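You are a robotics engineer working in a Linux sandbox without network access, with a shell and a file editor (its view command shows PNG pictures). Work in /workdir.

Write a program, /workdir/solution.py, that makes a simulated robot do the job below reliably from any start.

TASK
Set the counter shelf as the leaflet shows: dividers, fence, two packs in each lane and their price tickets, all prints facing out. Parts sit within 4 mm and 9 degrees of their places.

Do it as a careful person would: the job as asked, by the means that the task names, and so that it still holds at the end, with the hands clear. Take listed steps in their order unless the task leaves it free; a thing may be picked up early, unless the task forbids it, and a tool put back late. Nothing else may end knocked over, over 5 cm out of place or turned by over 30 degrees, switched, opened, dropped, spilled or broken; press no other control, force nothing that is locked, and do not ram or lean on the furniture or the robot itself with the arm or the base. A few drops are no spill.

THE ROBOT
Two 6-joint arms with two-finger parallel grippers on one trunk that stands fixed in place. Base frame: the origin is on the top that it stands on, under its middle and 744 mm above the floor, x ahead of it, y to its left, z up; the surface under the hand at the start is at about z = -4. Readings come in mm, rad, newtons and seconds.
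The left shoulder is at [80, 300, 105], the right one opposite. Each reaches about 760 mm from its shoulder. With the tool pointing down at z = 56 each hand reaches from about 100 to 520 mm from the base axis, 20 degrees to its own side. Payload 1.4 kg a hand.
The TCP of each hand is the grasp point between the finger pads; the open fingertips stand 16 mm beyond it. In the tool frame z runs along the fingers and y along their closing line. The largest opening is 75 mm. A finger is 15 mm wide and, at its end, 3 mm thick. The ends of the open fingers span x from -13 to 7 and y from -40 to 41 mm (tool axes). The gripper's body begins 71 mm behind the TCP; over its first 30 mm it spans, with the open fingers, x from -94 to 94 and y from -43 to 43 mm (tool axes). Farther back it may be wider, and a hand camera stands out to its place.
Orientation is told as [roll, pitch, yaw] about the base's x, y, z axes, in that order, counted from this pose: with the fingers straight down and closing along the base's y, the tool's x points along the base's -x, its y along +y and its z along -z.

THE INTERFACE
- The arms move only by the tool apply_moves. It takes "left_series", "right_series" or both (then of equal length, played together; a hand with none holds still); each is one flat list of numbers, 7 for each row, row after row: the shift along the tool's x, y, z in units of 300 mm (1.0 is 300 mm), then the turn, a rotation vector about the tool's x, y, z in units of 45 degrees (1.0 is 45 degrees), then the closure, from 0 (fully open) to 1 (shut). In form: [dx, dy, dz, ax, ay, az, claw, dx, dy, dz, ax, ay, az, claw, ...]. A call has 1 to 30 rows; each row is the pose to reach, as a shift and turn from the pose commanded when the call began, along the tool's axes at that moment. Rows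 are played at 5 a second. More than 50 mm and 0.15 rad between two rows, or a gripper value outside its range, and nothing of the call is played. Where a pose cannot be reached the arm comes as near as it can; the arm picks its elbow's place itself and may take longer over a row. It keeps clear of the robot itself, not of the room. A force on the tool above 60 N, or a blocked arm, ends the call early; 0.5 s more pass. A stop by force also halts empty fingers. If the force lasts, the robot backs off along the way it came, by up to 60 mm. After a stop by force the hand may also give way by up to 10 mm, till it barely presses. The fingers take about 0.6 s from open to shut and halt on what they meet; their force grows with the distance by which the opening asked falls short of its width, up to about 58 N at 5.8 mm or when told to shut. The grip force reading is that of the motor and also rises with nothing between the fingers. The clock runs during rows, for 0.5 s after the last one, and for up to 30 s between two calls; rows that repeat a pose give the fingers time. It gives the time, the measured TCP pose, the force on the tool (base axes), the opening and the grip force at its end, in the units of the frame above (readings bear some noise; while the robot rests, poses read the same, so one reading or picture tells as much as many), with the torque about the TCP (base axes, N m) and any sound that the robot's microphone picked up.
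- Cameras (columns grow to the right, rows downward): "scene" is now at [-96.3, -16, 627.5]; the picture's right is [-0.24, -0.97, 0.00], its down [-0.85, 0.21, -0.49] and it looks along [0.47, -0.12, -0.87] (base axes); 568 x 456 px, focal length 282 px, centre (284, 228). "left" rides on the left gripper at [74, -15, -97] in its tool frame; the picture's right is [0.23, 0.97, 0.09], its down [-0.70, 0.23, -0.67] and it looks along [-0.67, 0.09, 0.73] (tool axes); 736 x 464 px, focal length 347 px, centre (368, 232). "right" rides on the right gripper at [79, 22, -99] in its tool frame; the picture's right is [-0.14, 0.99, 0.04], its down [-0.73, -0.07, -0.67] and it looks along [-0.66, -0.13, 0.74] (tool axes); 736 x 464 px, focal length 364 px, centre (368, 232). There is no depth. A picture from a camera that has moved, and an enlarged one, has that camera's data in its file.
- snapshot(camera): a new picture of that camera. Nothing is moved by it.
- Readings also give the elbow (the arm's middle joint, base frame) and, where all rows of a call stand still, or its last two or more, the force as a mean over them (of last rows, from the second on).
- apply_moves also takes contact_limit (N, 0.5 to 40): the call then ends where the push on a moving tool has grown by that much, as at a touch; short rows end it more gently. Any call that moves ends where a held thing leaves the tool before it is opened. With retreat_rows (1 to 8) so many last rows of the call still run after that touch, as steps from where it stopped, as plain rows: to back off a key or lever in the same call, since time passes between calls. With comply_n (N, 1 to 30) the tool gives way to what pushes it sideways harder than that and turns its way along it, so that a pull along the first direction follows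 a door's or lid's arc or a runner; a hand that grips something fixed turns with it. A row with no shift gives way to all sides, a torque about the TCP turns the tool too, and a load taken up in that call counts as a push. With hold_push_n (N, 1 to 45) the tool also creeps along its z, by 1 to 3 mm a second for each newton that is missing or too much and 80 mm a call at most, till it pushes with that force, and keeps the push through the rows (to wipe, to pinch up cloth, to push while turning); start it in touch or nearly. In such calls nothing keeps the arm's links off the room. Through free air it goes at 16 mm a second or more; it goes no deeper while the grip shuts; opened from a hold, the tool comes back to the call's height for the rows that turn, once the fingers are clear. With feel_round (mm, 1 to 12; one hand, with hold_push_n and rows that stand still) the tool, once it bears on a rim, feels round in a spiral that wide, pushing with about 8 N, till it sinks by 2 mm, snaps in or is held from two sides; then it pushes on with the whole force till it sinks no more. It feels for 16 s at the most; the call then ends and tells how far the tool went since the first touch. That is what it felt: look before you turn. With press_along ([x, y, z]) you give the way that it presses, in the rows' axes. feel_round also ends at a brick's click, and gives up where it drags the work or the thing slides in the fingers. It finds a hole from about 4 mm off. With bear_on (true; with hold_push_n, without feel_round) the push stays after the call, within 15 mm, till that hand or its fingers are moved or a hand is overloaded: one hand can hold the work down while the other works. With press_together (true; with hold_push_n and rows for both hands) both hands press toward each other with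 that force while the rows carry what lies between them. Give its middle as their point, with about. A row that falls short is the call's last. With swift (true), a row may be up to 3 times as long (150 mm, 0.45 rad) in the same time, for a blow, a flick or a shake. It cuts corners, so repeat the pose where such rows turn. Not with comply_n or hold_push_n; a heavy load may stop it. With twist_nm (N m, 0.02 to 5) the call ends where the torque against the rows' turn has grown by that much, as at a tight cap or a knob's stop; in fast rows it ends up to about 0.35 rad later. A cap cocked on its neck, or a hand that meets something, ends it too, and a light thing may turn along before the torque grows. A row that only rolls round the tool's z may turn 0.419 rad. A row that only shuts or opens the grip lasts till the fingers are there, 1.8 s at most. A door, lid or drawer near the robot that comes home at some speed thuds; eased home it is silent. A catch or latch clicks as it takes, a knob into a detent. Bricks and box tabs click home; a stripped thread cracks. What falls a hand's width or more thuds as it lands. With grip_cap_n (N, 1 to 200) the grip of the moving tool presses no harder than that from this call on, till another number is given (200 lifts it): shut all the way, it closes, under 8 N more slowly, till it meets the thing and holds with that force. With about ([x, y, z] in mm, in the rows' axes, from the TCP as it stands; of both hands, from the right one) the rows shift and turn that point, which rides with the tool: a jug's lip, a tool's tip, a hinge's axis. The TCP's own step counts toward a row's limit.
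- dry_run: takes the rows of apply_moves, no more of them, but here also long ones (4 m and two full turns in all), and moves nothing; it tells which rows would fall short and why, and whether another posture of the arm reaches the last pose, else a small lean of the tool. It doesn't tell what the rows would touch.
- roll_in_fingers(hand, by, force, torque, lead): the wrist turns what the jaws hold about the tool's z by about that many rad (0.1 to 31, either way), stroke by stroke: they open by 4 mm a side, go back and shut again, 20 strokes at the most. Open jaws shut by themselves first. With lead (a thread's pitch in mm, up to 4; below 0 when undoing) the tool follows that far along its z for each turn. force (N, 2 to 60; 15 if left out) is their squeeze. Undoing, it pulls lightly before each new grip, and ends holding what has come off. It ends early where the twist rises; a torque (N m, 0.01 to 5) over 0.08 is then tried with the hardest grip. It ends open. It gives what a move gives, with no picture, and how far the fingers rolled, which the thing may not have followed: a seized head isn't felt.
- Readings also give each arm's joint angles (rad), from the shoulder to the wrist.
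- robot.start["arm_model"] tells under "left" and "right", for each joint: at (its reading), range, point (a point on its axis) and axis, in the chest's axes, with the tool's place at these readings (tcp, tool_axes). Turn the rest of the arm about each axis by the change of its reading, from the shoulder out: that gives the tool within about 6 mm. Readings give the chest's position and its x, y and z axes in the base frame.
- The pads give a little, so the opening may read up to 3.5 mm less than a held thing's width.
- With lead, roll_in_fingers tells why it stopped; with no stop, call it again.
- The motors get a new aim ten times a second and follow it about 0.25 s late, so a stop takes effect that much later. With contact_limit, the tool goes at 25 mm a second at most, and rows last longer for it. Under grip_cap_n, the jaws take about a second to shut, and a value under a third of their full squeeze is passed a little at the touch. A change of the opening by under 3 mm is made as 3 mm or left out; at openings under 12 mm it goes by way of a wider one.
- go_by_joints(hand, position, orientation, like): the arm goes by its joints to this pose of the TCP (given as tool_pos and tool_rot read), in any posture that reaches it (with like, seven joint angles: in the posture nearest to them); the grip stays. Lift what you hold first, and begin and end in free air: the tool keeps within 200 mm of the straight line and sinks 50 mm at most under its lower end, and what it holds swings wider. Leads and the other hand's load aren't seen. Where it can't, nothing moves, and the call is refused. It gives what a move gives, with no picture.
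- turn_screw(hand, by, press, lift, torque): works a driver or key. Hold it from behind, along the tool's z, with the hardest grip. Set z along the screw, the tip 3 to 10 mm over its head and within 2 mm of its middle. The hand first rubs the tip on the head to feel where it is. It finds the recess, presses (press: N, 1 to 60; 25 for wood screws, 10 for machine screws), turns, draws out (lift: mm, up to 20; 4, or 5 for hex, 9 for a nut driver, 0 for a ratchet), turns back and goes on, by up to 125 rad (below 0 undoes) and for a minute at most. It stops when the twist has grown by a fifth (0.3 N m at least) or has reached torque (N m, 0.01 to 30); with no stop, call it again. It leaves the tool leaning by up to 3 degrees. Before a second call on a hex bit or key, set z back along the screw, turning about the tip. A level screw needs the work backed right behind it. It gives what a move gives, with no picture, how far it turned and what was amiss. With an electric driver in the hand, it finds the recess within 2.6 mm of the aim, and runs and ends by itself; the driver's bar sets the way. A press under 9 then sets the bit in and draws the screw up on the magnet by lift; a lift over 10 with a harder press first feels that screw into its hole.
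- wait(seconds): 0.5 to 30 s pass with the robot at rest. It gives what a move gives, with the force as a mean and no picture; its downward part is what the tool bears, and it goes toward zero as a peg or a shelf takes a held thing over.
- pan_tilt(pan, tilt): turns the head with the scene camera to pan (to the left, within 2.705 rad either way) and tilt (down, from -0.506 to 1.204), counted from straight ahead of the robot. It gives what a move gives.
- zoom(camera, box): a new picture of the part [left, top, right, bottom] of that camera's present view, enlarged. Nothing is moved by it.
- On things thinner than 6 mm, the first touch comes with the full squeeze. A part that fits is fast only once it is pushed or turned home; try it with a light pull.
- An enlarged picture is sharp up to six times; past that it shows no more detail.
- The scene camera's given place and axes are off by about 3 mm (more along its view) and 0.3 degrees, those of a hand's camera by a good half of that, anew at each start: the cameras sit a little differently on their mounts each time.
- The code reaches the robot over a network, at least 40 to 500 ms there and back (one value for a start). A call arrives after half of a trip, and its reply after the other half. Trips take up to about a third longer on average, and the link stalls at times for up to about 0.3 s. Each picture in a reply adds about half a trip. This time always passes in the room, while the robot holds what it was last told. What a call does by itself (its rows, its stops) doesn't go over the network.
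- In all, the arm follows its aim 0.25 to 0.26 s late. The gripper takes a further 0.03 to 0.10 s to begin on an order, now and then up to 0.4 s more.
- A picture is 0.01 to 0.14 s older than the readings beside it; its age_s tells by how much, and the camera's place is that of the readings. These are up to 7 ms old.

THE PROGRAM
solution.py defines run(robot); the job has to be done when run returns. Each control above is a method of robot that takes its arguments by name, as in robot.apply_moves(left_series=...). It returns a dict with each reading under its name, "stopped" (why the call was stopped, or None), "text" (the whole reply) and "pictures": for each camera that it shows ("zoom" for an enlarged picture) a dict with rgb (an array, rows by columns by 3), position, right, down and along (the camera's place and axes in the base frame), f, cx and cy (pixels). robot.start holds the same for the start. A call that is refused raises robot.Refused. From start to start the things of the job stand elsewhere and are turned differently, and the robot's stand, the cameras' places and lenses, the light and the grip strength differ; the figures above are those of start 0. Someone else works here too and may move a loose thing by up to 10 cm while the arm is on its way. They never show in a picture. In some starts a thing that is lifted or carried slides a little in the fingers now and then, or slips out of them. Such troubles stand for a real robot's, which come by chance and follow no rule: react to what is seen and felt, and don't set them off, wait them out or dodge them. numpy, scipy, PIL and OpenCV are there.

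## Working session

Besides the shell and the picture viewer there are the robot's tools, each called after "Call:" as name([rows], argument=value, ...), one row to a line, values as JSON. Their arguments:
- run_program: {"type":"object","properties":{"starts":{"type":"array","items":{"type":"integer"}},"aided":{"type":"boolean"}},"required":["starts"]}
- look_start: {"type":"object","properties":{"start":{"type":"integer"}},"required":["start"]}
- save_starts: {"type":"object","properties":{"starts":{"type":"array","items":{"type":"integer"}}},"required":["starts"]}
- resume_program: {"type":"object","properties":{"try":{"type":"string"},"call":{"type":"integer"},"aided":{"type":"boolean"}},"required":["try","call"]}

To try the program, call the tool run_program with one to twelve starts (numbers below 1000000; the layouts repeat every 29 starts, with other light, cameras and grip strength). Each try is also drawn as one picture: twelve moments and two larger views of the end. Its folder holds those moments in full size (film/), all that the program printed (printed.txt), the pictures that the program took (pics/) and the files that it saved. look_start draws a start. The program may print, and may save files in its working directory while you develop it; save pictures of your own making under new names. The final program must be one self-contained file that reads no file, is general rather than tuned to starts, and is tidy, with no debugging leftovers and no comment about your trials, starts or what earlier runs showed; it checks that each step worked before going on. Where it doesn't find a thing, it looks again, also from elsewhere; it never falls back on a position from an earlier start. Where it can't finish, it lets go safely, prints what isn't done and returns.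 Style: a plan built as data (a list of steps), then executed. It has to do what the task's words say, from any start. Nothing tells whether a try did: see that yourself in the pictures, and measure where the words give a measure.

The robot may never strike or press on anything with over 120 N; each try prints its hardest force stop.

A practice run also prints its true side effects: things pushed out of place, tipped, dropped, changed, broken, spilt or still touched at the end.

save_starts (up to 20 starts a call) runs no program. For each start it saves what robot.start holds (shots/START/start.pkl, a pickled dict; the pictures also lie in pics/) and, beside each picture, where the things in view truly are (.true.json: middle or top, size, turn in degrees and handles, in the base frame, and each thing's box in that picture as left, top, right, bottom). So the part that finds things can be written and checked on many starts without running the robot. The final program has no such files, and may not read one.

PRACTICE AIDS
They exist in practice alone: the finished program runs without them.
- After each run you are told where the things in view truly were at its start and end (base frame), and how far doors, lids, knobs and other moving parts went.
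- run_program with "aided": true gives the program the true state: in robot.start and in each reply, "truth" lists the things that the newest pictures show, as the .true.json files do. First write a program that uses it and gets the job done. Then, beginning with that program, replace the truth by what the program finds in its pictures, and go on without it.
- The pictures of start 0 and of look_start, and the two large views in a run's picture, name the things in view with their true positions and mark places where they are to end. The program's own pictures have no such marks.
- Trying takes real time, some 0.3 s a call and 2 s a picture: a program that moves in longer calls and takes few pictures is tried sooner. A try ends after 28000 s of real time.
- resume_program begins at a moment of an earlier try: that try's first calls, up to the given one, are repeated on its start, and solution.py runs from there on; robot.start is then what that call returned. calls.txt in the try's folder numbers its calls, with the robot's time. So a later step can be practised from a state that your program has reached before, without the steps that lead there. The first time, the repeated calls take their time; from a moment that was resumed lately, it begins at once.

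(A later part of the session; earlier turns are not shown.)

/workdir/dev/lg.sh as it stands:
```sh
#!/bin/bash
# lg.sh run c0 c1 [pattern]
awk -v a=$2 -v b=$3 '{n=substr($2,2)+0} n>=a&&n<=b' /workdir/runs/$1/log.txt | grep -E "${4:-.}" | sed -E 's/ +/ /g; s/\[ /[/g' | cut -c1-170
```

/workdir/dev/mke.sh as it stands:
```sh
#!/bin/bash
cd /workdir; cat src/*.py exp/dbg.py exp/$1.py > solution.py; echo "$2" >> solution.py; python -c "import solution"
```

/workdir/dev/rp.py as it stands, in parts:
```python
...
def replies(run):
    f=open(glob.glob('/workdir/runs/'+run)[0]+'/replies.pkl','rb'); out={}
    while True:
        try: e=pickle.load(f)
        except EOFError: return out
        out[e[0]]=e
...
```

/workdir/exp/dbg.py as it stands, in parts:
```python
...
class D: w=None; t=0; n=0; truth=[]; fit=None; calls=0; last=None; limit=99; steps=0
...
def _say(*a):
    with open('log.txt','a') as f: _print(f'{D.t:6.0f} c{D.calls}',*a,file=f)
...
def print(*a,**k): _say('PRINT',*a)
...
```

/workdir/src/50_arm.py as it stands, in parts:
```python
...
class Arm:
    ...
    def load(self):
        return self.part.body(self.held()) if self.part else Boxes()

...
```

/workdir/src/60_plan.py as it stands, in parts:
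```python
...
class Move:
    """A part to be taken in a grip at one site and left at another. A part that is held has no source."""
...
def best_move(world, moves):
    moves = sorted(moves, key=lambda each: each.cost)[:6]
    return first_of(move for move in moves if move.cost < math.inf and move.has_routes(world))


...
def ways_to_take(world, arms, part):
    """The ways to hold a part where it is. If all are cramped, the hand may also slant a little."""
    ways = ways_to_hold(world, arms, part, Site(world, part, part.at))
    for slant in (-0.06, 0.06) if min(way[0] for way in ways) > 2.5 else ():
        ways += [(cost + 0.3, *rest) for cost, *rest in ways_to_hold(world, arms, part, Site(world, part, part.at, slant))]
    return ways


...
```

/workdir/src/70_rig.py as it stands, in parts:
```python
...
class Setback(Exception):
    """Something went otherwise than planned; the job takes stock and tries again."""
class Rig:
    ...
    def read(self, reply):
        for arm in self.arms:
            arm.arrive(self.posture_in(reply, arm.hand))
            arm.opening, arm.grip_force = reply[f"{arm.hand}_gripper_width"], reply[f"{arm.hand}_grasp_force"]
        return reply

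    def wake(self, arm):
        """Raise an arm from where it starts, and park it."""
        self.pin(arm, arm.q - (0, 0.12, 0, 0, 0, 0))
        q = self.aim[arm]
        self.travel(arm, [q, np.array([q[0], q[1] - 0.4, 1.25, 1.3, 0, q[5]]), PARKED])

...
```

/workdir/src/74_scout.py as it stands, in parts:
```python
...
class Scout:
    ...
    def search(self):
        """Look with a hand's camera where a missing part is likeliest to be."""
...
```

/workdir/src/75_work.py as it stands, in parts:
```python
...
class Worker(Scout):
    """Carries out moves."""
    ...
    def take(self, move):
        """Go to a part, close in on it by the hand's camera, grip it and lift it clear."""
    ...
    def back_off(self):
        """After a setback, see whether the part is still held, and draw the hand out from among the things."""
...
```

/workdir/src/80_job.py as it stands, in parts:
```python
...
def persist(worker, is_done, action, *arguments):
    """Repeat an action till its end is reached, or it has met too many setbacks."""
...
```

```bash
cd /workdir && cat > dev/gr3.py <<'E'
import pickle,sys,glob,re
for run in sorted(glob.glob('/workdir/runs/'+sys.argv[1])):
    M={}
    for l in open(run+'/log.txt'):
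        m=re.search(r"c(\d+) MOVE (\w+) pack \('(\w)\w+', '(\w+)', [\d.]+, \[(.*?)\].*'z', \[(.*?)\]",l)
        if m: M[int(m[1])]=f"\n c{m[1]} {m[2]} {m[3]} {m[5].replace('.0','')} z{m[6].split(',')[-1]}:"
    f=open(run+'/replies.pkl','rb'); out=[]; last=None; moves=0
    while True:
        try: c,n,k,r,p=pickle.load(f)
        except EOFError: break
        if n=='apply_moves':
            h='left' if 'left_series' in k else 'right'; cap=k.get('grip_cap_n'); crack='heard: crack' in r['text']; w,F=r[h+'_gripper_width'],r[h+'_grasp_force']; a=75*(1-k[h+'_series'][-1])
            if crack or (cap and (F>.3 or (last and a<last[2]-4.4 and a>last[2]-4.6))) or (not cap and last and (F>.5 or last[1]>.5) and (abs(F-last[1])>1.5 or abs(w-last[0])>.3)):
                out.append((f"{a:.1f}>" if cap else f"c{c}~")+f"{w}/{F}"+'!'*crack)
            if cap or out and out[-1].startswith(f"c{c}~"): last=(w,F,a)
        if c in M:
            moves+=1
            if moves>int(sys.argv[2]): break
            out.append(M[c])
    print(run,'\n'.join(l[:170] for l in ' '.join(out).split('\n')))
E
python dev/gr3.py '039_*' 9
```

```text
/workdir/runs/039_start32 
 c106 red l 202, 45 z -0.75: 52.1>53.0/4.8 51.5>52.4/8.7 
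 c152 blue r 350, -538 z -0.94: 52.1>54.0/10.7 c167~51.1/0.1 
 c181 blue r 366, -47 z -1.0: 37.7>39.3/16.1 38.6>39.5/6.0 38.1>39.3/10.8 
 c258 blue r 145, 48 z -0.82: 52.1>54.0/16.6 53.0>54.0/5.4 52.5>54.0/9.5 
 c314 orange r 34, -484 z -0.94: 52.1>53.0/5.4 51.6>51.5/0.9 
 c332 orange r 34, -484 z -0.75: c334~51.7/2.7 52.1>52.1/1.2 51.1>51.7/3.5 50.4>50.5/0.1! 
 c415 orange r -4, -493 z -0.94: 52.1>52.4/0.0 51.1>51.5/0.1 50.1>50.5/0.1 49.1>49.6/0.0 48.1>48.5/0.0 47.1>47.5/0.1 46.1>46.5/0.1 45.1>44.6/9.4 
 c556 orange r -3, -499 z -0.75: 52.1>52.6/0.1 51.1>51.7/0.0 50.1>50.5/0.0 49.1>49.6/0.0 48.1>48.6/0.1 47.1>47.7/0.2 46.1>46.5/0.1 45.1>44.6/8.8 
 c670 orange r -2, -502 z -0.94: 52.1>52.6/0.2 51.1>51.7/0.1 50.1>50.5/0.0 49.1>49.6/0.0 48.1>48.6/0.1 47.1>47.7/0.0 46.1>46.5/0.1 45.1>44.6/9.2
/workdir/runs/039_start49 
 c50 red r 84, 129 z -0.88: 50.8>50.3/8.9 
 c88 red l 354, 111 z -0.88: 
 c106 red l 354, 111 z -0.88: 50.8>51.1/0.2! 49.8>49.9/0.1 48.8>49.1/0.0 47.8>48.0/0.0 46.8>47.2/0.0 45.8>46.0/0.1 44.8>44.1/8.8 
 c142 red l 357, 110 z -0.82: 50.8>51.1/0.1 49.8>49.9/0.0 48.8>49.1/0.1 47.8>48.0/0.1 46.8>47.2/0.1 45.8>46.0/0.3 44.8>45.2/0.1 43.8>44.1/0.1 
 c182 red l 353, 121 z -0.69: 50.8>51.1/0.0 49.8>50.3/0.0 48.8>49.1/0.1 47.8>48.4/0.0 46.8>47.2/0.6 45.8>46.0/0.1 44.8>45.2/0.1 43.8>44.1/0.0 
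 c222 red l 355, 113 z -0.88: 50.8>51.1/0.0 49.8>50.3/0.0 48.8>49.1/0.2 47.8>48.4/0.1 46.8>47.2/0.1 45.8>46.0/0.0 44.8>45.2/0.0 43.8>44.1/0.0 
 c259 red l 354, 114 z -0.69: 
 c396 blue r 140, -21 z -0.88: 50.8>51.9/5.4 50.3>51.9/9.9 
 c442 orange r 321, -451 z -0.94: 50.8>51.1/2.2 49.9>50.3/9.0
/workdir/runs/039_start51 
 c29 red l 230, 496 z -1.0: 
 c47 red l 230, 496 z -1.0: 35.1>35.7/3.8 34.4>34.4/2.0 
 c63 red l 229, 497 z -0.98: 
 c81 red l 494, 373 z -0.94: 35.1>35.2/0.1! 
 c98 red l 494, 374 z -0.98: 48.5>48.9/4.5 47.8>48.1/0.0 
 c115 red l 495, 373 z -0.98: 
 c216 blue l 67, -140 z -0.88: 48.5>49.5/6.8 
 c259 orange l 413, 65 z -0.98: 35.1>34.6/0.1! 
 c280 orange l 413, 66 z -0.98: 48.5>48.3/11.3
/workdir/runs/039_start52 
 c47 red r 231, -473 z -0.88: 
 c66 red r 231, -473 z -0.88: 50.3>50.9/6.5 
 c117 blue r 352, -364 z -1.0: 36.4>38.0/11.2 
 c151 blue r 383, -512 z -0.88: 50.3>52.1/12.1 
 c190 orange r 358, 164 z -0.82: 50.3>50.9/6.0 49.8>49.8/7.3 
 c206 orange r 358, 164 z -0.82: 
 c244 orange l 433, 143 z -0.98: 50.3>50.9/6.2 c260~50.2/0.0 
 c285 orange l 398, 183 z -1.0: 36.4>37.2/7.2 
 c372 orange r 128, 81 z -0.88: 50.3>50.5/0.1!
```

```bash
cd /workdir && dev/lg.sh 039_start51 28 135 "MOVE|open|PRINT|STOP|SOUND|squeeze" | cut -c1-140; dev/lg.sh 039_start52 46 66 "MOVE|open|PRINT|STOP|SOUND|squeeze" | cut -c1-140; dev/lg.sh 039_start52 189 262 "MOVE|open|PRINT|STOP|SOUND|squeeze" | cut -c1-140; dev/lg.sh 039_start49 55 118 "MOVE|open|PRINT|STOP|SOUND|squeeze|refit red" | cut -c1-170
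```

```text
 32 c29 MOVE red pack ('left', 'relay', 3.5, [230.0, 496.0], [400.0, 432.0], 'z', [0.0, 0.0, -1.0], 'y', [0.0, -1.0, 0.0])
 68 c47 MOVE red pack ('left', 'relay', 3.5, [230.0, 496.0], [400.0, 432.0], 'z', [0.0, 0.0, -1.0], 'y', [0.0, -1.0, 0.0])
 81 c51 open 54.1 54.0 0.1
 90 c57 open 39.6 40.0 0.0
 92 c58 open 35.1 35.7 3.8
 93 c59 open 38.9 38.7 0.0
 93 c60 STOPPED stopped in row 3 (left hand): the held thing left the tool; the commanded pose is now the measured one
 94 c60 open 34.4 34.4 2.0
 94 c60 squeeze red pack 36.1 34.4 2.0
 94 c60 PRINT Setback: the left arm: stopped in row 3 (left hand): the held thing left the tool; the commanded pose is now the measured one.
 100 c63 MOVE red pack ('left', 'relay', 3.6, [229.0, 497.0], [400.0, 448.0], 'z', [-0.17, 0.0, -0.98], 'y', [0.0, 1.0, 0.0])
 113 c68 open 54.1 54.4 0.1
 113 c70 PRINT Setback: the red pack is not where it was.
 140 c81 MOVE red pack ('left', 'relay', 3.9, [494.0, 373.0], [400.0, 464.0], 'z', [0.34, 0.0, -0.94], 'y', [0.0, 1.0, 0.0])
 153 c85 open 54.1 54.4 0.1
 163 c91 open 39.6 39.4 0.1
 163 c92 STOPPED stopped in row 2 (left hand): the held thing left the tool; the commanded pose is now the measured one
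 163 c92 SOUND heard: crack
 164 c92 open 35.1 35.2 0.1
 164 c92 squeeze red pack 36.1 35.2 0.1
 164 c92 PRINT Setback: the left arm: stopped in row 2 (left hand): the held thing left the tool; the commanded pose is now the measured one
 169 c98 MOVE red pack ('left', 'relay', 4.1, [494.0, 374.0], [400.0, 448.0], 'z', [0.0, -0.17, -0.98], 'y', [1.0, 0.0, 0.0])
 180 c103 open 67.5 67.2 0.1
 189 c109 open 53.0 53.2 0.1
 191 c110 open 48.5 48.9 4.5
 192 c111 open 52.3 51.9 0.1
 192 c112 STOPPED stopped in row 3 (left hand): the held thing left the tool; the commanded pose is now the measured one
 193 c112 open 47.8 48.1 0.0
 193 c112 squeeze red pack 49.5 48.1 0.0
 193 c112 PRINT Setback: the left arm: stopped in row 3 (left hand): the held thing left the tool; the commanded pose is now the measured on
 199 c115 MOVE red pack ('left', 'relay', 5.1, [495.0, 373.0], [400.0, 448.0], 'z', [0.17, 0.0, -0.98], 'y', [0.0, 1.0, 0.0])
 209 c120 open 54.1 54.1 0.0
 209 c122 PRINT Setback: the red pack is not where it was.
 75 c47 MOVE red pack ('right', 'shelf', 1.6, [231.0, -473.0], [340.0, 0.0], 'z', [0.0, 0.47, -0.88], 'y', [-1.0, 0.0, 0.0])
 115 c66 MOVE red pack ('right', 'shelf', 1.6, [231.0, -473.0], [340.0, 0.0], 'z', [0.0, 0.47, -0.88], 'y', [-1.0, 0.0, 0.0])
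 356 c190 MOVE orange pack ('right', 'shelf', 1.5, [358.0, 164.0], [364.0, -200.0], 'z', [0.0, 0.57, -0.82], 'y', [-1.0, 0.0, 0.0])
 366 c194 open 69.3 69.2 0.2
 377 c200 open 54.8 55.1 0.0
 378 c201 open 50.3 50.9 6.0
 380 c202 open 54.3 54.0 0.0
 380 c203 STOPPED stopped in row 2 (right hand): the held thing left the tool; the commanded pose is now the measured one
 381 c203 open 49.8 49.8 7.3
 381 c203 squeeze orange pack 51.3 49.8 7.3
 381 c203 PRINT Setback: the right arm: stopped in row 2 (right hand): the held thing left the tool; the commanded pose is now the measured 
 387 c206 MOVE orange pack ('right', 'shelf', 2.5, [358.0, 164.0], [364.0, -200.0], 'z', [0.0, 0.57, -0.82], 'y', [-1.0, 0.0, 0.0])
 394 c211 open 69.3 69.5 0.1
 394 c213 PRINT Setback: the orange pack is not where it was.
 426 c244 MOVE orange pack ('left', 'relay', 3.1, [433.0, 143.0], [128.0, 80.0], 'z', [0.0, -0.17, -0.98], 'y', [1.0, 0.0, 0.0])
 456 c249 open 69.3 69.2 0.0
 467 c255 open 54.8 55.1 0.0
 468 c256 open 50.3 50.9 6.2
 468 c256 squeeze orange pack 51.3 50.9 6.2
 473 c260 STOPPED stopped in row 5 (left hand): the held thing left the tool; the commanded pose is now the measured one
 476 c260 PRINT Setback: the left arm: stopped in row 5 (left hand): the held thing left the tool; the commanded pose is now the measured on
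 476 c260 PRINT The orange pack has slipped out of the fingers.
 67 c55 refit red pack True #13 s0.80/155 [-0.2 -1.1 0.8 -0. 0. -0.2] front 1.5 False ERR [0.5 -2.3 1.5] t0
 70 c57 refit red pack True #14 s0.83/155 [-0. -0.3 -0.1 -0. 0. -0.2] front 4.3 False ERR [0.8 -2.5 1.4] t0
 74 c59 refit red pack True #15 s0.85/155 [0.3 -0. 0.1 -0. 0. -0.1] front 7.4 False ERR [0.9 -2.2 1.5] t0
 76 c60 open 55.3 55.0 0.0
 77 c61 open 50.8 50.3 8.9
 77 c61 squeeze red pack 51.8 50.3 8.9
 114 c83 open 58.8 59.3 0.0
 119 c86 refit red pack True #21 s0.74/259 [-3.3 -0.8 -0.1 -0. -0. 0.7] front 11.3 [-102.6 40.3 54.9 0. -0. 0.7] ERR [0.3 -0.5 -0.2] t0
 119 c88 MOVE red pack ('left', 'shelf', 1.4, [354.0, 111.0], [357.0, 111.0], 'z', [0.0, 0.47, -0.88], 'y', [-1.0, 0.0, 0.0])
 156 c106 MOVE red pack ('left', 'shelf', 1.4, [354.0, 111.0], [357.0, 111.0], 'z', [0.0, 0.47, -0.88], 'y', [-1.0, 0.0, 0.0])
 164 c110 open 64.1 64.0 0.1
 164 c111 refit red pack True #29 s0.92/152 [0.4 0. -0. 0. -0. -0.2] front 14.1 [-102.5 40.7 54.9 0.1 -0. 0.5] ERR [0.4 -0.1 -0.2] t0
 167 c113 refit red pack True #30 s0.91/155 [0.2 0.2 0. 0. -0. 0.1] front 17.2 [-102.6 40.9 54.9 0.1 -0. 0.6] ERR [0.3 0.1 -0.2] t0
 171 c115 refit red pack True #31 s0.89/155 [0.2 0.1 -0. 0. -0. 0.1] front 20.7 [-102.6 41.1 54.9 0.1 -0. 0.8] ERR [0.3 0.4 -0.2] t0
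 173 c116 open 55.3 55.0 0.1
 173 c117 SOUND heard: crack
 174 c117 open 50.8 51.1 0.2
 176 c118 open 54.3 54.2 0.1
```

```bash
cd /workdir && cat > exp/e33.py <<'E'

def _act(w,arm,openings,cap,tag=None):
    rows=[x for o in openings for x in (0,0,0,0,0,0,float(1-min(max(o,0),75)/75))]
    t=D.t; r=w.rig.read(w.rig.robot.apply_moves(**{arm.hand+'_series':rows},grip_cap_n=cap)); w.rig.closure[arm]=rows[-1]
    if r['stopped']: w.rig.aim[arm]=arm.q; w.rig.adrift.add(arm)
    crack='heard: crack' in r['text']; D.crack|=crack
    return f"{arm.opening}/{arm.grip_force}"+'!'*crack+'S'*bool(r['stopped'])+(f"({D.t-t:.1f})" if tag else '')
WAYS={
 'E6':lambda W:[([W-1.2]*3,6)],
 'E7':lambda W:[([W-1.8]*3,7.5)],
 'C10':lambda W:[([W-1.2]*3,10)],
 'C20':lambda W:[([W-1.2]*3,20)],
 'D':lambda W:[(list(np.linspace(W+5,W-1.2,20))+[W-1.2],200)],
 'B8':lambda W:[([0]*3,8.2)],
 'B10':lambda W:[([0]*3,10)],
 'B12':lambda W:[([0]*3,12)],
 'A':lambda W:[([0]*3,14)],
}
def close_on_part(w):
    arm,W=w.move.arm,w.move.grip.width; D.crack=False
    order=D.orders[D.k%len(D.orders)]; D.k+=1
    for name in order:
        out=[]
        for k in range(D.reps):
            s=[_act(w,arm,o,cap,k==0) for o,cap in WAYS[name](W)]
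            o,cap=WAYS[name](W)[-1]
            if k==0: s.append(_act(w,arm,o[-1:]*5,cap))
            out.append('>'.join(s)); _act(w,arm,[W+(8,15,11)[k%3]]*2,max(cap,14))
            if D.crack: break
        _say('TRY',w.move.part,round(W,1),name,' '.join(out))
        if D.crack: break
    raise Setback('test')
Worker.close_on_part=close_on_part
def _run(robot):
    w=Worker(robot); world=w.world; D.k=int(w.rig.pictures['scene']['rgb'].sum())%4
    for arm in w.rig.arms: w.rig.wake(arm)
    persist(w,lambda:world.lanes,w.survey)
    for arm in w.rig.arms: persist(w,lambda:arm.sightings>=5,w.calibrate,arm)
    for arm in w.rig.arms: arm.is_allowed=lambda *a:False
    for part in [p for p in world.loose if p.kind=='pack' and p.colour in D.colours]:
        if D.calls>520: break
        try:
            takes=ways_to_take(world,w.rig.arms,part)
            move=best_move(world,[Move(room.arm,part,grip,site,site,cost+grip.cost+(grip.width<43)) for cost,room,grip,site in takes])
            if move: w.take(move)
        except Setback as s: _say('PRINT',s); w.back_off()
    D.truth=[]
E
dev/mke.sh e33 "D.reps=3; D.colours=('red','orange'); D.orders=[['E6','E7','C10','B8','B10','B12'],['B8','B10','C10','C20','D','E6'],['C10','E7','D','B10','B8','B12'],['B10','B8','E6','C20','B12','A']]"
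```

```text
(no output)
```

Call:
run_program(starts=[32,49,52,51], aided=true)

```text
start 32: the program ran to its end; ended at 230 s after 144 calls; force stops 0; side effects: lane tape broken; lane glue broken; lane glue broken; picture: runs/040_start32/film.png
truly, at the start (base frame, mm): counter shelf middle [290.0, -272.0, 58.0], turned -99.0 degrees; shelf divider middle [223.0, -5.0, 22.0], turned -93.0 degrees; shelf divider middle [221.0, -46.0, 22.0], turned -93.0 degrees; shelf divider middle [216.0, -76.0, 22.0], turned -96.0 degrees; front fence middle [174.0, -299.0, 15.0], turned -93.0 degrees; tape pack middle [439.0, -139.0, 32.0], turned 68.0 degrees; tape pack middle [203.0, 47.0, 32.0], turned -157.0 degrees; red price ticket middle [175.0, -609.0, 15.0], turned -101.0 degrees; crayon box middle [412.0, -364.0, 40.0], turned -149.0 degrees; crayon box middle [85.0, -577.0, 40.0], turned 87.0 degrees; yellow price ticket middle [196.0, -608.0, 15.0], turned -103.0 degrees; chalk box middle [355.0, -541.0, 36.0], turned -159.0 degrees; chalk box middle [368.0, -46.0, 36.0], turned 149.0 degrees; blue price ticket middle [218.0, -520.0, 15.0], turned -93.0 degrees; glue stick pack middle [245.0, -676.0, 38.0], turned 44.0 degrees; glue stick pack middle [35.0, -489.0, 38.0], turned 102.0 degrees
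truly, at the end (base frame, mm): counter shelf middle [290.0, -272.0, 58.0], turned -99.0 degrees; shelf divider middle [223.0, -5.0, 22.0], turned -93.0 degrees; shelf divider middle [221.0, -46.0, 22.0], turned -93.0 degrees; shelf divider middle [216.0, -76.0, 22.0], turned -96.0 degrees; front fence middle [174.0, -299.0, 15.0], turned -93.0 degrees; tape pack middle [439.0, -138.0, 32.0], turned 68.0 degrees; tape pack middle [203.0, 47.0, 32.0], turned -157.0 degrees; red price ticket middle [175.0, -609.0, 15.0], turned -101.0 degrees; crayon box middle [412.0, -364.0, 40.0], turned -149.0 degrees; crayon box middle [85.0, -577.0, 40.0], turned 87.0 degrees; yellow price ticket middle [196.0, -608.0, 15.0], turned -103.0 degrees; chalk box middle [368.0, -46.0, 36.0], turned 149.0 degrees; glue stick pack middle [244.0, -676.0, 38.0], turned 44.0 degrees; glue stick pack middle [35.0, -490.0, 38.0], turned 103.0 degrees
cpu 25 calls 144

start 49: the program ran to its end; ended at 327 s after 189 calls; force stops 0; side effects: lane tape broken; lane glue broken; the hand isn't clear of lane glue; picture: runs/040_start49/film.png
truly, at the start (base frame, mm): counter shelf middle [347.0, 1.0, 61.0], turned -71.0 degrees; shelf divider middle [245.0, 255.0, 26.0], turned -93.0 degrees; shelf divider middle [243.0, 215.0, 26.0], turned -83.0 degrees; shelf divider middle [236.0, 174.0, 26.0], turned -88.0 degrees; front fence middle [228.0, -53.0, 20.0], turned -85.0 degrees; tape pack middle [478.0, 271.0, 36.0], turned -53.0 degrees; tape pack middle [85.0, 128.0, 36.0], turned 14.0 degrees; red price ticket middle [308.0, -347.0, 20.0], turned -85.0 degrees; crayon box middle [458.0, -340.0, 44.0], turned 58.0 degrees; crayon box middle [333.0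, 274.0, 44.0], turned 137.0 degrees; yellow price ticket middle [301.0, -268.0, 20.0], turned 95.0 degrees; chalk box middle [140.0, -19.0, 40.0], turned 13.0 degrees; chalk box middle [374.0, -266.0, 40.0], turned 174.0 degrees; blue price ticket middle [279.0, -347.0, 20.0], turned 97.0 degrees; glue stick pack middle [320.0, -446.0, 42.0], turned -59.0 degrees; glue stick pack middle [492.0, -15.0, 42.0], turned -68.0 degrees
truly, at the end (base frame, mm): counter shelf middle [347.0, 1.0, 61.0], turned -71.0 degrees; shelf divider middle [245.0, 255.0, 26.0], turned -93.0 degrees; shelf divider middle [243.0, 215.0, 26.0], turned -83.0 degrees; shelf divider middle [236.0, 174.0, 26.0], turned -88.0 degrees; front fence middle [228.0, -53.0, 20.0], turned -85.0 degrees; tape pack middle [477.0, 272.0, 36.0], turned -53.0 degrees; tape pack middle [83.0, 127.0, 36.0], turned 13.0 degrees; red price ticket middle [308.0, -347.0, 20.0], turned -85.0 degrees; crayon box middle [458.0, -340.0, 44.0], turned 58.0 degrees; crayon box middle [333.0, 274.0, 44.0], turned 137.0 degrees; yellow price ticket middle [301.0, -268.0, 20.0], turned 95.0 degrees; chalk box middle [140.0, -19.0, 40.0], turned 13.0 degrees; chalk box middle [374.0, -266.0, 40.0], turned 174.0 degrees; blue price ticket middle [279.0, -347.0, 20.0], turned 97.0 degrees; glue stick pack middle [320.0, -446.0, 42.0], turned -59.0 degrees; glue stick pack middle [493.0, -14.0, 42.0], turned -67.0 degrees
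cpu 23 calls 189

start 52: the program ran to its end; ended at 426 s after 219 calls; force stops 0; side effects: lane tape broken; lane tape broken; lane glue broken; lane glue broken; picture: runs/040_start52/film.png
truly, at the start (base frame, mm): counter shelf middle [314.0, -103.0, 56.0], turned -83.0 degrees; shelf divider middle [273.0, 237.0, 21.0], turned -108.0 degrees; shelf divider middle [236.0, 203.0, 21.0], turned -95.0 degrees; shelf divider middle [255.0, 163.0, 21.0], turned -88.0 degrees; front fence middle [198.0, -56.0, 15.0], turned -96.0 degrees; tape pack middle [233.0, -474.0, 31.0], turned 171.0 degrees; tape pack middle [552.0, 246.0, 31.0], turned -144.0 degrees; red price ticket middle [219.0, -368.0, 15.0], turned -96.0 degrees; crayon box middle [119.0, -24.0, 39.0], turned -112.0 degrees; crayon box middle [0.0, -161.0, 39.0], turned -141.0 degrees; yellow price ticket middle [211.0, -291.0, 15.0], turned -98.0 degrees; chalk box middle [442.0, -171.0, 35.0], turned -153.0 degrees; chalk box middle [357.0, -364.0, 35.0], turned 85.0 degrees; blue price ticket middle [179.0, -283.0, 15.0], turned -96.0 degrees; glue stick pack middle [365.0, 170.0, 37.0], turned -42.0 degrees; glue stick pack middle [441.0, 149.0, 37.0], turned 53.0 degrees
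truly, at the end (base frame, mm): counter shelf middle [314.0, -103.0, 56.0], turned -83.0 degrees; shelf divider middle [273.0, 237.0, 21.0], turned -108.0 degrees; shelf divider middle [236.0, 203.0, 21.0], turned -95.0 degrees; shelf divider middle [255.0, 163.0, 21.0], turned -88.0 degrees; front fence middle [198.0, -56.0, 15.0], turned -96.0 degrees; tape pack middle [233.0, -474.0, 31.0], turned 171.0 degrees; tape pack middle [551.0, 246.0, 31.0], turned -144.0 degrees; red price ticket middle [219.0, -368.0, 15.0], turned -96.0 degrees; crayon box middle [119.0, -24.0, 39.0], turned -112.0 degrees; crayon box middle [0.0, -161.0, 39.0], turned -141.0 degrees; yellow price ticket middle [211.0, -291.0, 15.0], turned -98.0 degrees; chalk box middle [442.0, -171.0, 35.0], turned -153.0 degrees; chalk box middle [357.0, -364.0, 35.0], turned 85.0 degrees; blue price ticket middle [179.0, -283.0, 15.0], turned -96.0 degrees; glue stick pack middle [365.0, 170.0, 37.0], turned -42.0 degrees; glue stick pack middle [441.0, 148.0, 37.0], turned 54.0 degrees
cpu 22 calls 219

start 51: the program ran to its end; ended at 239 s after 137 calls; force stops 0; side effects: lane tape broken; lane tape broken; lane glue broken; the hand isn't clear of lane glue; picture: runs/040_start51/film.png
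truly, at the start (base frame, mm): counter shelf middle [293.0, 113.0, 56.0], turned -95.0 degrees; shelf divider middle [265.0, 386.0, 22.0], turned -99.0 degrees; shelf divider middle [257.0, 351.0, 22.0], turned -96.0 degrees; shelf divider middle [244.0, 312.0, 22.0], turned -90.0 degrees; front fence middle [192.0, 78.0, 17.0], turned -94.0 degrees; tape pack middle [496.0, 366.0, 32.0], turned 70.0 degrees; tape pack middle [233.0, 490.0, 32.0], turned 162.0 degrees; red price ticket middle [229.0, -136.0, 17.0], turned 86.0 degrees; crayon box middle [407.0, 275.0, 39.0], turned -147.0 degrees; crayon box middle [508.0, -256.0, 39.0], turned 96.0 degrees; yellow price ticket middle [197.0, -208.0, 17.0], turned 92.0 degrees; chalk box middle [386.0, -275.0, 36.0], turned -25.0 degrees; chalk box middle [70.0, -144.0, 36.0], turned 159.0 degrees; blue price ticket middle [175.0, -141.0, 17.0], turned 86.0 degrees; glue stick pack middle [408.0, 155.0, 38.0], turned -23.0 degrees; glue stick pack middle [414.0, 60.0, 38.0], turned 112.0 degrees
truly, at the end (base frame, mm): counter shelf middle [293.0, 113.0, 56.0], turned -95.0 degrees; shelf divider middle [265.0, 386.0, 22.0], turned -99.0 degrees; shelf divider middle [257.0, 351.0, 22.0], turned -96.0 degrees; shelf divider middle [244.0, 312.0, 22.0], turned -90.0 degrees; front fence middle [192.0, 78.0, 17.0], turned -94.0 degrees; tape pack middle [497.0, 368.0, 32.0], turned 70.0 degrees; tape pack middle [232.0, 491.0, 32.0], turned 162.0 degrees; red price ticket middle [229.0, -136.0, 17.0], turned 86.0 degrees; crayon box middle [407.0, 275.0, 39.0], turned -147.0 degrees; crayon box middle [508.0, -256.0, 39.0], turned 96.0 degrees; yellow price ticket middle [197.0, -208.0, 17.0], turned 92.0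 degrees; chalk box middle [386.0, -275.0, 36.0], turned -25.0 degrees; chalk box middle [70.0, -144.0, 36.0], turned 159.0 degrees; blue price ticket middle [175.0, -141.0, 17.0], turned 86.0 degrees; glue stick pack middle [408.0, 155.0, 38.0], turned -23.0 degrees; glue stick pack middle [414.0, 61.0, 38.0], turned 113.0 degrees
cpu 22 calls 137
```

```bash
cd /workdir; for s in 32 49 51 52; do echo == $s; grep TRY runs/040_start$s/log.txt | awk '{$1="";$2="";$3="";$5="";print}' | cut -c1-130; done
```

```text
== 32
   red  53.1 C10 53.0/4.6(2.4)>53.0/5.1 51.5/0.1!S
   orange  38.7 B10 38.6/6.2(2.6)>38.6/6.2 37.8/10.2 37.8/9.4
   orange  38.7 B8 37.6/10.6(2.0)>37.6/10.8 37.6/10.3 37.6/9.7
   orange  38.7 E6 37.8/0.2!S(1.7)>37.8/0.1
   orange  53.1 E6 52.1/2.7S(2.4)>52.1/3.0S 51.9/0.2!
== 49
   red  51.8 B10 50.3/7.4(2.6)>50.3/6.8 49.9/8.4 49.9/7.7
   red  51.8 B8 49.5/8.7(2.2)>49.5/9.0 49.5/8.5 49.5/8.4
   red  51.8 E6 50.7/2.1(1.5)>50.7/1.8 50.7/0.5 50.7/0.1
   red  51.8 C20 51.5/0.0(1.6)>51.5/0.0 51.5/0.1 51.1/0.0
   red  51.8 B12 49.5/7.9(2.0)>49.5/7.7 49.5/7.7 48.4/9.3
   red  51.8 A 48.0/9.9(2.2)>48.0/9.2 48.0/9.9 46.8/10.4!
   orange  37.8 E6 36.7/0.1!S(2.4)>36.7/0.0
   red  51.8 B8 50.3/8.6(2.8)>50.3/8.8 50.3/8.4 49.9/7.4
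   red  51.8 B10 49.9/8.4(2.0)>49.9/8.4 50.3/7.5 48.4/7.1
   red  51.8 C10 49.5/1.1(2.3)>49.5/0.9 50.7/0.0 50.7/0.2
   red  51.8 C20 50.7/0.1(1.6)>50.7/0.1 49.5/1.0 51.5/0.2
   red  51.8 D 50.3/0.1(5.0)>50.3/0.0 50.3/0.1 50.3/0.1
   red  51.8 E6 50.3/0.1(1.6)>50.3/0.1 50.7/0.1 51.9/0.1
== 51
   red  49.5 B10 48.3/10.6(2.7)>48.3/10.0 48.1/11.4 48.3/9.7
   red  49.5 B8 48.6/6.7(2.1)>48.6/7.2 48.8/5.3 48.4/8.7
   red  49.5 E6 48.0/0.1!S(2.3)>48.0/0.1
   orange  49.5 E6 47.9/0.1!S(2.3)>47.9/0.0
   red  49.5 B8 48.3/11.2(2.9)>48.3/11.3 48.3/11.0 48.3/9.8
   red  49.5 B10 48.6/6.9(2.0)>48.6/7.1 48.3/10.7 48.1/11.2
   red  49.5 C10 48.6/6.9(2.3)>48.6/7.4 48.1/0.1!S
== 52
   red  51.3 E6 50.2/8.6S(2.9)>50.2/8.8 50.5/4.0 50.2/7.7
   red  51.3 E7 50.2/6.9(2.0)>50.2/6.5 50.2/5.7 49.8/8.4
   red  51.3 C10 50.5/3.9(1.9)>50.5/3.9 49.8/8.8 51.7/0.0
   red  51.3 B8 49.4/8.8(2.4)>49.4/9.1 49.0/9.0 49.4/7.1
   red  51.3 B10 48.6/10.1(2.4)>48.6/9.3 49.0/6.3 49.0/6.3
   red  51.3 B12 48.6/9.1(2.2)>48.6/8.9 46.7/9.6!
   orange  51.3 B8 50.5/7.2(2.9)>50.5/6.9 49.4/7.6 49.8/5.3
   orange  51.3 B10 49.0/7.3(2.1)>49.0/7.7 48.3/8.2 47.5/8.9!
   red  37.4 C10 36.5/6.9(3.1)>36.5/7.5 35.3/7.9S 37.6/0.1
   red  37.4 E7 35.0/8.1(2.0)>35.0/8.6 35.7/3.0 35.3/4.6
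   red  37.4 D 36.5/0.1(5.1)>36.5/0.1 36.5/0.1 36.5/0.0
   red  37.4 B10 35.0/8.3(2.6)>35.0/8.2 34.6/8.6 33.8/9.6!
   orange  51.3 B10 50.5/9.9(3.0)>50.5/9.7 50.2/9.9 50.2/9.9
   orange  51.3 B8 49.8/9.8(2.0)>49.8/10.6 49.0/10.4 49.4/7.5
   orange  51.3 E6 49.4/9.2(1.8)>49.4/9.5 49.8/3.9 50.9/0.1
   orange  51.3 C20 50.2/1.6(2.0)>50.2/2.1 50.2/0.0!
```

```bash
cd /workdir && cat > exp/e34.py <<'E'

import os
def close_on_part(w):
    arm,W=w.move.arm,w.move.grip.width; D.crack=False
    if not hasattr(D,'j'): D.j=os.urandom(1)[0]
    play,cap,rows=D.ways[D.j%len(D.ways)]; D.j+=1; out=[]
    for k in range(D.reps):
        _act(w,arm,[W+play]*2,D.rel or cap)
        out.append(_act(w,arm,rows(W,play),cap,k==0))
        if D.crack: break
    _act(w,arm,[W+12]*2,14)
    _say('TRY',w.move.part,round(W,1),play,cap,len(rows(W,play)),' '.join(out))
    raise Setback('test')
Worker.close_on_part=close_on_part
E
cat exp/e33.py exp/e34.py > exp/e35.py; dev/mke.sh e35 "D.reps=10; D.rel=0; D.colours=('red','orange'); S=lambda W,p:[0]*3; D.ways=[(2.5,8.2,S),(18,8.2,S),(7,8.0,S),(7,8.2,lambda W,p:list(np.linspace(W+p,0,16)[1:])),(7,10,S)]"
```

```text
(no output)
```

Call:
run_program(starts=[52,49,32,81,78,61], aided=true)

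```text
start 52: the program ran to its end; ended at 357 s after 180 calls; force stops 0; side effects: lane tape broken; picture: runs/041_start52/film.png
truly, at the start (base frame, mm): counter shelf middle [314.0, -103.0, 56.0], turned -83.0 degrees; shelf divider middle [273.0, 237.0, 21.0], turned -108.0 degrees; shelf divider middle [236.0, 203.0, 21.0], turned -95.0 degrees; shelf divider middle [255.0, 163.0, 21.0], turned -88.0 degrees; front fence middle [198.0, -56.0, 15.0], turned -96.0 degrees; tape pack middle [233.0, -474.0, 31.0], turned 171.0 degrees; tape pack middle [552.0, 246.0, 31.0], turned -144.0 degrees; red price ticket middle [219.0, -368.0, 15.0], turned -96.0 degrees; crayon box middle [119.0, -24.0, 39.0], turned -112.0 degrees; crayon box middle [0.0, -161.0, 39.0], turned -141.0 degrees; yellow price ticket middle [211.0, -291.0, 15.0], turned -98.0 degrees; chalk box middle [442.0, -171.0, 35.0], turned -153.0 degrees; chalk box middle [357.0, -364.0, 35.0], turned 85.0 degrees; blue price ticket middle [179.0, -283.0, 15.0], turned -96.0 degrees; glue stick pack middle [365.0, 170.0, 37.0], turned -42.0 degrees; glue stick pack middle [441.0, 149.0, 37.0], turned 53.0 degrees
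truly, at the end (base frame, mm): counter shelf middle [314.0, -103.0, 56.0], turned -83.0 degrees; shelf divider middle [273.0, 237.0, 21.0], turned -108.0 degrees; shelf divider middle [236.0, 203.0, 21.0], turned -95.0 degrees; shelf divider middle [255.0, 163.0, 21.0], turned -88.0 degrees; front fence middle [198.0, -56.0, 15.0], turned -96.0 degrees; tape pack middle [233.0, -474.0, 31.0], turned 171.0 degrees; tape pack middle [553.0, 245.0, 31.0], turned -144.0 degrees; red price ticket middle [219.0, -368.0, 15.0], turned -96.0 degrees; crayon box middle [119.0, -24.0, 39.0], turned -112.0 degrees; crayon box middle [0.0, -161.0, 39.0], turned -141.0 degrees; yellow price ticket middle [211.0, -291.0, 15.0], turned -98.0 degrees; chalk box middle [442.0, -171.0, 35.0], turned -153.0 degrees; chalk box middle [357.0, -364.0, 35.0], turned 85.0 degrees; blue price ticket middle [179.0, -283.0, 15.0], turned -96.0 degrees; glue stick pack middle [365.0, 170.0, 37.0], turned -43.0 degrees; glue stick pack middle [441.0, 149.0, 37.0], turned 53.0 degrees
cpu 21 calls 180

start 49: the program ran to its end; ended at 292 s after 158 calls; force stops 0; side effects: none; picture: runs/041_start49/film.png
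truly, at the start (base frame, mm): counter shelf middle [347.0, 1.0, 61.0], turned -71.0 degrees; shelf divider middle [245.0, 255.0, 26.0], turned -93.0 degrees; shelf divider middle [243.0, 215.0, 26.0], turned -83.0 degrees; shelf divider middle [236.0, 174.0, 26.0], turned -88.0 degrees; front fence middle [228.0, -53.0, 20.0], turned -85.0 degrees; tape pack middle [478.0, 271.0, 36.0], turned -53.0 degrees; tape pack middle [85.0, 128.0, 36.0], turned 14.0 degrees; red price ticket middle [308.0, -347.0, 20.0], turned -85.0 degrees; crayon box middle [458.0, -340.0, 44.0], turned 58.0 degrees; crayon box middle [333.0, 274.0, 44.0], turned 137.0 degrees; yellow price ticket middle [301.0, -268.0, 20.0], turned 95.0 degrees; chalk box middle [140.0, -19.0, 40.0], turned 13.0 degrees; chalk box middle [374.0, -266.0, 40.0], turned 174.0 degrees; blue price ticket middle [279.0, -347.0, 20.0], turned 97.0 degrees; glue stick pack middle [320.0, -446.0, 42.0], turned -59.0 degrees; glue stick pack middle [492.0, -15.0, 42.0], turned -68.0 degrees
truly, at the end (base frame, mm): counter shelf middle [347.0, 1.0, 61.0], turned -71.0 degrees; shelf divider middle [245.0, 255.0, 26.0], turned -93.0 degrees; shelf divider middle [243.0, 215.0, 26.0], turned -83.0 degrees; shelf divider middle [236.0, 174.0, 26.0], turned -88.0 degrees; front fence middle [228.0, -53.0, 20.0], turned -85.0 degrees; tape pack middle [477.0, 272.0, 36.0], turned -53.0 degrees; tape pack middle [85.0, 128.0, 36.0], turned 13.0 degrees; red price ticket middle [308.0, -347.0, 20.0], turned -85.0 degrees; crayon box middle [458.0, -340.0, 44.0], turned 58.0 degrees; crayon box middle [333.0, 274.0, 44.0], turned 137.0 degrees; yellow price ticket middle [301.0, -268.0, 20.0], turned 95.0 degrees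; chalk box middle [140.0, -19.0, 40.0], turned 13.0 degrees; chalk box middle [374.0, -266.0, 40.0], turned 174.0 degrees; blue price ticket middle [279.0, -347.0, 20.0], turned 97.0 degrees; glue stick pack middle [320.0, -446.0, 42.0], turned -59.0 degrees; glue stick pack middle [492.0, -15.0, 42.0], turned -68.0 degrees
cpu 21 calls 158

start 32: the program ran to its end; ended at 297 s after 180 calls; force stops 0; side effects: none; picture: runs/041_start32/film.png
truly, at the start (base frame, mm): counter shelf middle [290.0, -272.0, 58.0], turned -99.0 degrees; shelf divider middle [223.0, -5.0, 22.0], turned -93.0 degrees; shelf divider middle [221.0, -46.0, 22.0], turned -93.0 degrees; shelf divider middle [216.0, -76.0, 22.0], turned -96.0 degrees; front fence middle [174.0, -299.0, 15.0], turned -93.0 degrees; tape pack middle [439.0, -139.0, 32.0], turned 68.0 degrees; tape pack middle [203.0, 47.0, 32.0], turned -157.0 degrees; red price ticket middle [175.0, -609.0, 15.0], turned -101.0 degrees; crayon box middle [412.0, -364.0, 40.0], turned -149.0 degrees; crayon box middle [85.0, -577.0, 40.0], turned 87.0 degrees; yellow price ticket middle [196.0, -608.0, 15.0], turned -103.0 degrees; chalk box middle [355.0, -541.0, 36.0], turned -159.0 degrees; chalk box middle [368.0, -46.0, 36.0], turned 149.0 degrees; blue price ticket middle [218.0, -520.0, 15.0], turned -93.0 degrees; glue stick pack middle [245.0, -676.0, 38.0], turned 44.0 degrees; glue stick pack middle [35.0, -489.0, 38.0], turned 102.0 degrees
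truly, at the end (base frame, mm): counter shelf middle [290.0, -272.0, 58.0], turned -99.0 degrees; shelf divider middle [223.0, -5.0, 22.0], turned -93.0 degrees; shelf divider middle [221.0, -46.0, 22.0], turned -93.0 degrees; shelf divider middle [216.0, -76.0, 22.0], turned -96.0 degrees; front fence middle [174.0, -299.0, 15.0], turned -93.0 degrees; tape pack middle [439.0, -138.0, 32.0], turned 68.0 degrees; tape pack middle [203.0, 47.0, 32.0], turned -157.0 degrees; red price ticket middle [175.0, -609.0, 15.0], turned -101.0 degrees; crayon box middle [412.0, -364.0, 40.0], turned -149.0 degrees; crayon box middle [85.0, -577.0, 40.0], turned 87.0 degrees; yellow price ticket middle [196.0, -608.0, 15.0], turned -103.0 degrees; chalk box middle [368.0, -46.0, 36.0], turned 149.0 degrees; glue stick pack middle [245.0, -676.0, 38.0], turned 44.0 degrees; glue stick pack middle [35.0, -490.0, 38.0], turned 103.0 degrees
cpu 24 calls 180

start 81: the program ran to its end; ended at 345 s after 185 calls; force stops 0; side effects: none; picture: runs/041_start81/film.png
truly, at the start (base frame, mm): counter shelf middle [314.0, -103.0, 56.0], turned -83.0 degrees; shelf divider middle [273.0, 237.0, 21.0], turned -108.0 degrees; shelf divider middle [236.0, 203.0, 21.0], turned -95.0 degrees; shelf divider middle [255.0, 163.0, 21.0], turned -88.0 degrees; front fence middle [198.0, -56.0, 15.0], turned -96.0 degrees; tape pack middle [233.0, -474.0, 31.0], turned 171.0 degrees; tape pack middle [552.0, 246.0, 31.0], turned -144.0 degrees; red price ticket middle [219.0, -368.0, 15.0], turned -96.0 degrees; crayon box middle [119.0, -24.0, 39.0], turned -112.0 degrees; crayon box middle [0.0, -161.0, 39.0], turned -141.0 degrees; yellow price ticket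 middle [211.0, -291.0, 15.0], turned -98.0 degrees; chalk box middle [442.0, -171.0, 35.0], turned -153.0 degrees; chalk box middle [357.0, -364.0, 35.0], turned 85.0 degrees; blue price ticket middle [179.0, -283.0, 15.0], turned -96.0 degrees; glue stick pack middle [365.0, 170.0, 37.0], turned -42.0 degrees; glue stick pack middle [441.0, 149.0, 37.0], turned 53.0 degrees
truly, at the end (base frame, mm): counter shelf middle [314.0, -103.0, 56.0], turned -83.0 degrees; shelf divider middle [273.0, 237.0, 21.0], turned -108.0 degrees; shelf divider middle [236.0, 203.0, 21.0], turned -95.0 degrees; shelf divider middle [255.0, 163.0, 21.0], turned -88.0 degrees; front fence middle [198.0, -56.0, 15.0], turned -96.0 degrees; tape pack middle [233.0, -474.0, 31.0], turned 171.0 degrees; tape pack middle [551.0, 247.0, 31.0], turned -144.0 degrees; red price ticket middle [219.0, -368.0, 15.0], turned -96.0 degrees; crayon box middle [119.0, -24.0, 39.0], turned -112.0 degrees; crayon box middle [0.0, -161.0, 39.0], turned -141.0 degrees; yellow price ticket middle [211.0, -291.0, 15.0], turned -98.0 degrees; chalk box middle [442.0, -171.0, 35.0], turned -153.0 degrees; chalk box middle [357.0, -364.0, 35.0], turned 85.0 degrees; blue price ticket middle [179.0, -283.0, 15.0], turned -96.0 degrees; glue stick pack middle [364.0, 171.0, 37.0], turned -42.0 degrees; glue stick pack middle [442.0, 150.0, 37.0], turned 53.0 degrees
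cpu 22 calls 185

start 78: the program ran to its end; ended at 346 s after 160 calls; force stops 0; side effects: the hand isn't clear of lane glue; picture: runs/041_start78/film.png
truly, at the start (base frame, mm): counter shelf middle [347.0, 1.0, 61.0], turned -71.0 degrees; shelf divider middle [245.0, 255.0, 26.0], turned -93.0 degrees; shelf divider middle [243.0, 215.0, 26.0], turned -83.0 degrees; shelf divider middle [236.0, 174.0, 26.0], turned -88.0 degrees; front fence middle [228.0, -53.0, 20.0], turned -85.0 degrees; tape pack middle [478.0, 271.0, 36.0], turned -53.0 degrees; tape pack middle [85.0, 128.0, 36.0], turned 14.0 degrees; red price ticket middle [308.0, -347.0, 20.0], turned -85.0 degrees; crayon box middle [458.0, -340.0, 44.0], turned 58.0 degrees; crayon box middle [333.0, 274.0, 44.0], turned 137.0 degrees; yellow price ticket middle [301.0, -268.0, 20.0], turned 95.0 degrees; chalk box middle [140.0, -19.0, 40.0], turned 13.0 degrees; chalk box middle [374.0, -266.0, 40.0], turned 174.0 degrees; blue price ticket middle [279.0, -347.0, 20.0], turned 97.0 degrees; glue stick pack middle [320.0, -446.0, 42.0], turned -59.0 degrees; glue stick pack middle [492.0, -15.0, 42.0], turned -68.0 degrees
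truly, at the end (base frame, mm): counter shelf middle [347.0, 1.0, 61.0], turned -71.0 degrees; shelf divider middle [245.0, 255.0, 26.0], turned -93.0 degrees; shelf divider middle [243.0, 215.0, 26.0], turned -83.0 degrees; shelf divider middle [236.0, 174.0, 26.0], turned -88.0 degrees; front fence middle [228.0, -53.0, 20.0], turned -85.0 degrees; tape pack middle [477.0, 272.0, 36.0], turned -53.0 degrees; tape pack middle [85.0, 128.0, 36.0], turned 13.0 degrees; red price ticket middle [308.0, -347.0, 20.0], turned -85.0 degrees; crayon box middle [458.0, -340.0, 44.0], turned 58.0 degrees; crayon box middle [333.0, 274.0, 44.0], turned 137.0 degrees; yellow price ticket middle [301.0, -268.0, 20.0], turned 95.0 degrees; chalk box middle [140.0, -19.0, 40.0], turned 13.0 degrees; chalk box middle [374.0, -266.0, 40.0], turned 174.0 degrees; blue price ticket middle [279.0, -347.0, 20.0], turned 97.0 degrees; glue stick pack middle [320.0, -446.0, 42.0], turned -59.0 degrees; glue stick pack middle [493.0, -14.0, 42.0], turned -68.0 degrees
cpu 22 calls 160

start 61: the program ran to its end; ended at 231 s after 138 calls; force stops 0; side effects: lane tape broken; picture: runs/041_start61/film.png
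truly, at the start (base frame, mm): counter shelf middle [290.0, -272.0, 58.0], turned -99.0 degrees; shelf divider middle [223.0, -5.0, 22.0], turned -93.0 degrees; shelf divider middle [221.0, -46.0, 22.0], turned -93.0 degrees; shelf divider middle [216.0, -76.0, 22.0], turned -96.0 degrees; front fence middle [174.0, -299.0, 15.0], turned -93.0 degrees; tape pack middle [439.0, -139.0, 32.0], turned 68.0 degrees; tape pack middle [203.0, 47.0, 32.0], turned -157.0 degrees; red price ticket middle [175.0, -609.0, 15.0], turned -101.0 degrees; crayon box middle [412.0, -364.0, 40.0], turned -149.0 degrees; crayon box middle [85.0, -577.0, 40.0], turned 87.0 degrees; yellow price ticket middle [196.0, -608.0, 15.0], turned -103.0 degrees; chalk box middle [355.0, -541.0, 36.0], turned -159.0 degrees; chalk box middle [368.0, -46.0, 36.0], turned 149.0 degrees; blue price ticket middle [218.0, -520.0, 15.0], turned -93.0 degrees; glue stick pack middle [245.0, -676.0, 38.0], turned 44.0 degrees; glue stick pack middle [35.0, -489.0, 38.0], turned 102.0 degrees
truly, at the end (base frame, mm): counter shelf middle [278.0, -300.0, 58.0], turned -99.0 degrees; shelf divider middle [223.0, -5.0, 22.0], turned -93.0 degrees; shelf divider middle [221.0, -46.0, 22.0], turned -93.0 degrees; shelf divider middle [216.0, -76.0, 22.0], turned -96.0 degrees; front fence middle [174.0, -299.0, 15.0], turned -93.0 degrees; tape pack middle [439.0, -139.0, 32.0], turned 68.0 degrees; tape pack middle [203.0, 47.0, 32.0], turned -157.0 degrees; red price ticket middle [175.0, -609.0, 15.0], turned -101.0 degrees; crayon box middle [412.0, -364.0, 40.0], turned -149.0 degrees; crayon box middle [85.0, -577.0, 40.0], turned 87.0 degrees; yellow price ticket middle [196.0, -608.0, 15.0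], turned -103.0 degrees; chalk box middle [368.0, -46.0, 36.0], turned 149.0 degrees; glue stick pack middle [244.0, -676.0, 38.0], turned 44.0 degrees; glue stick pack middle [35.0, -489.0, 38.0], turned 102.0 degrees
cpu 24 calls 138
```

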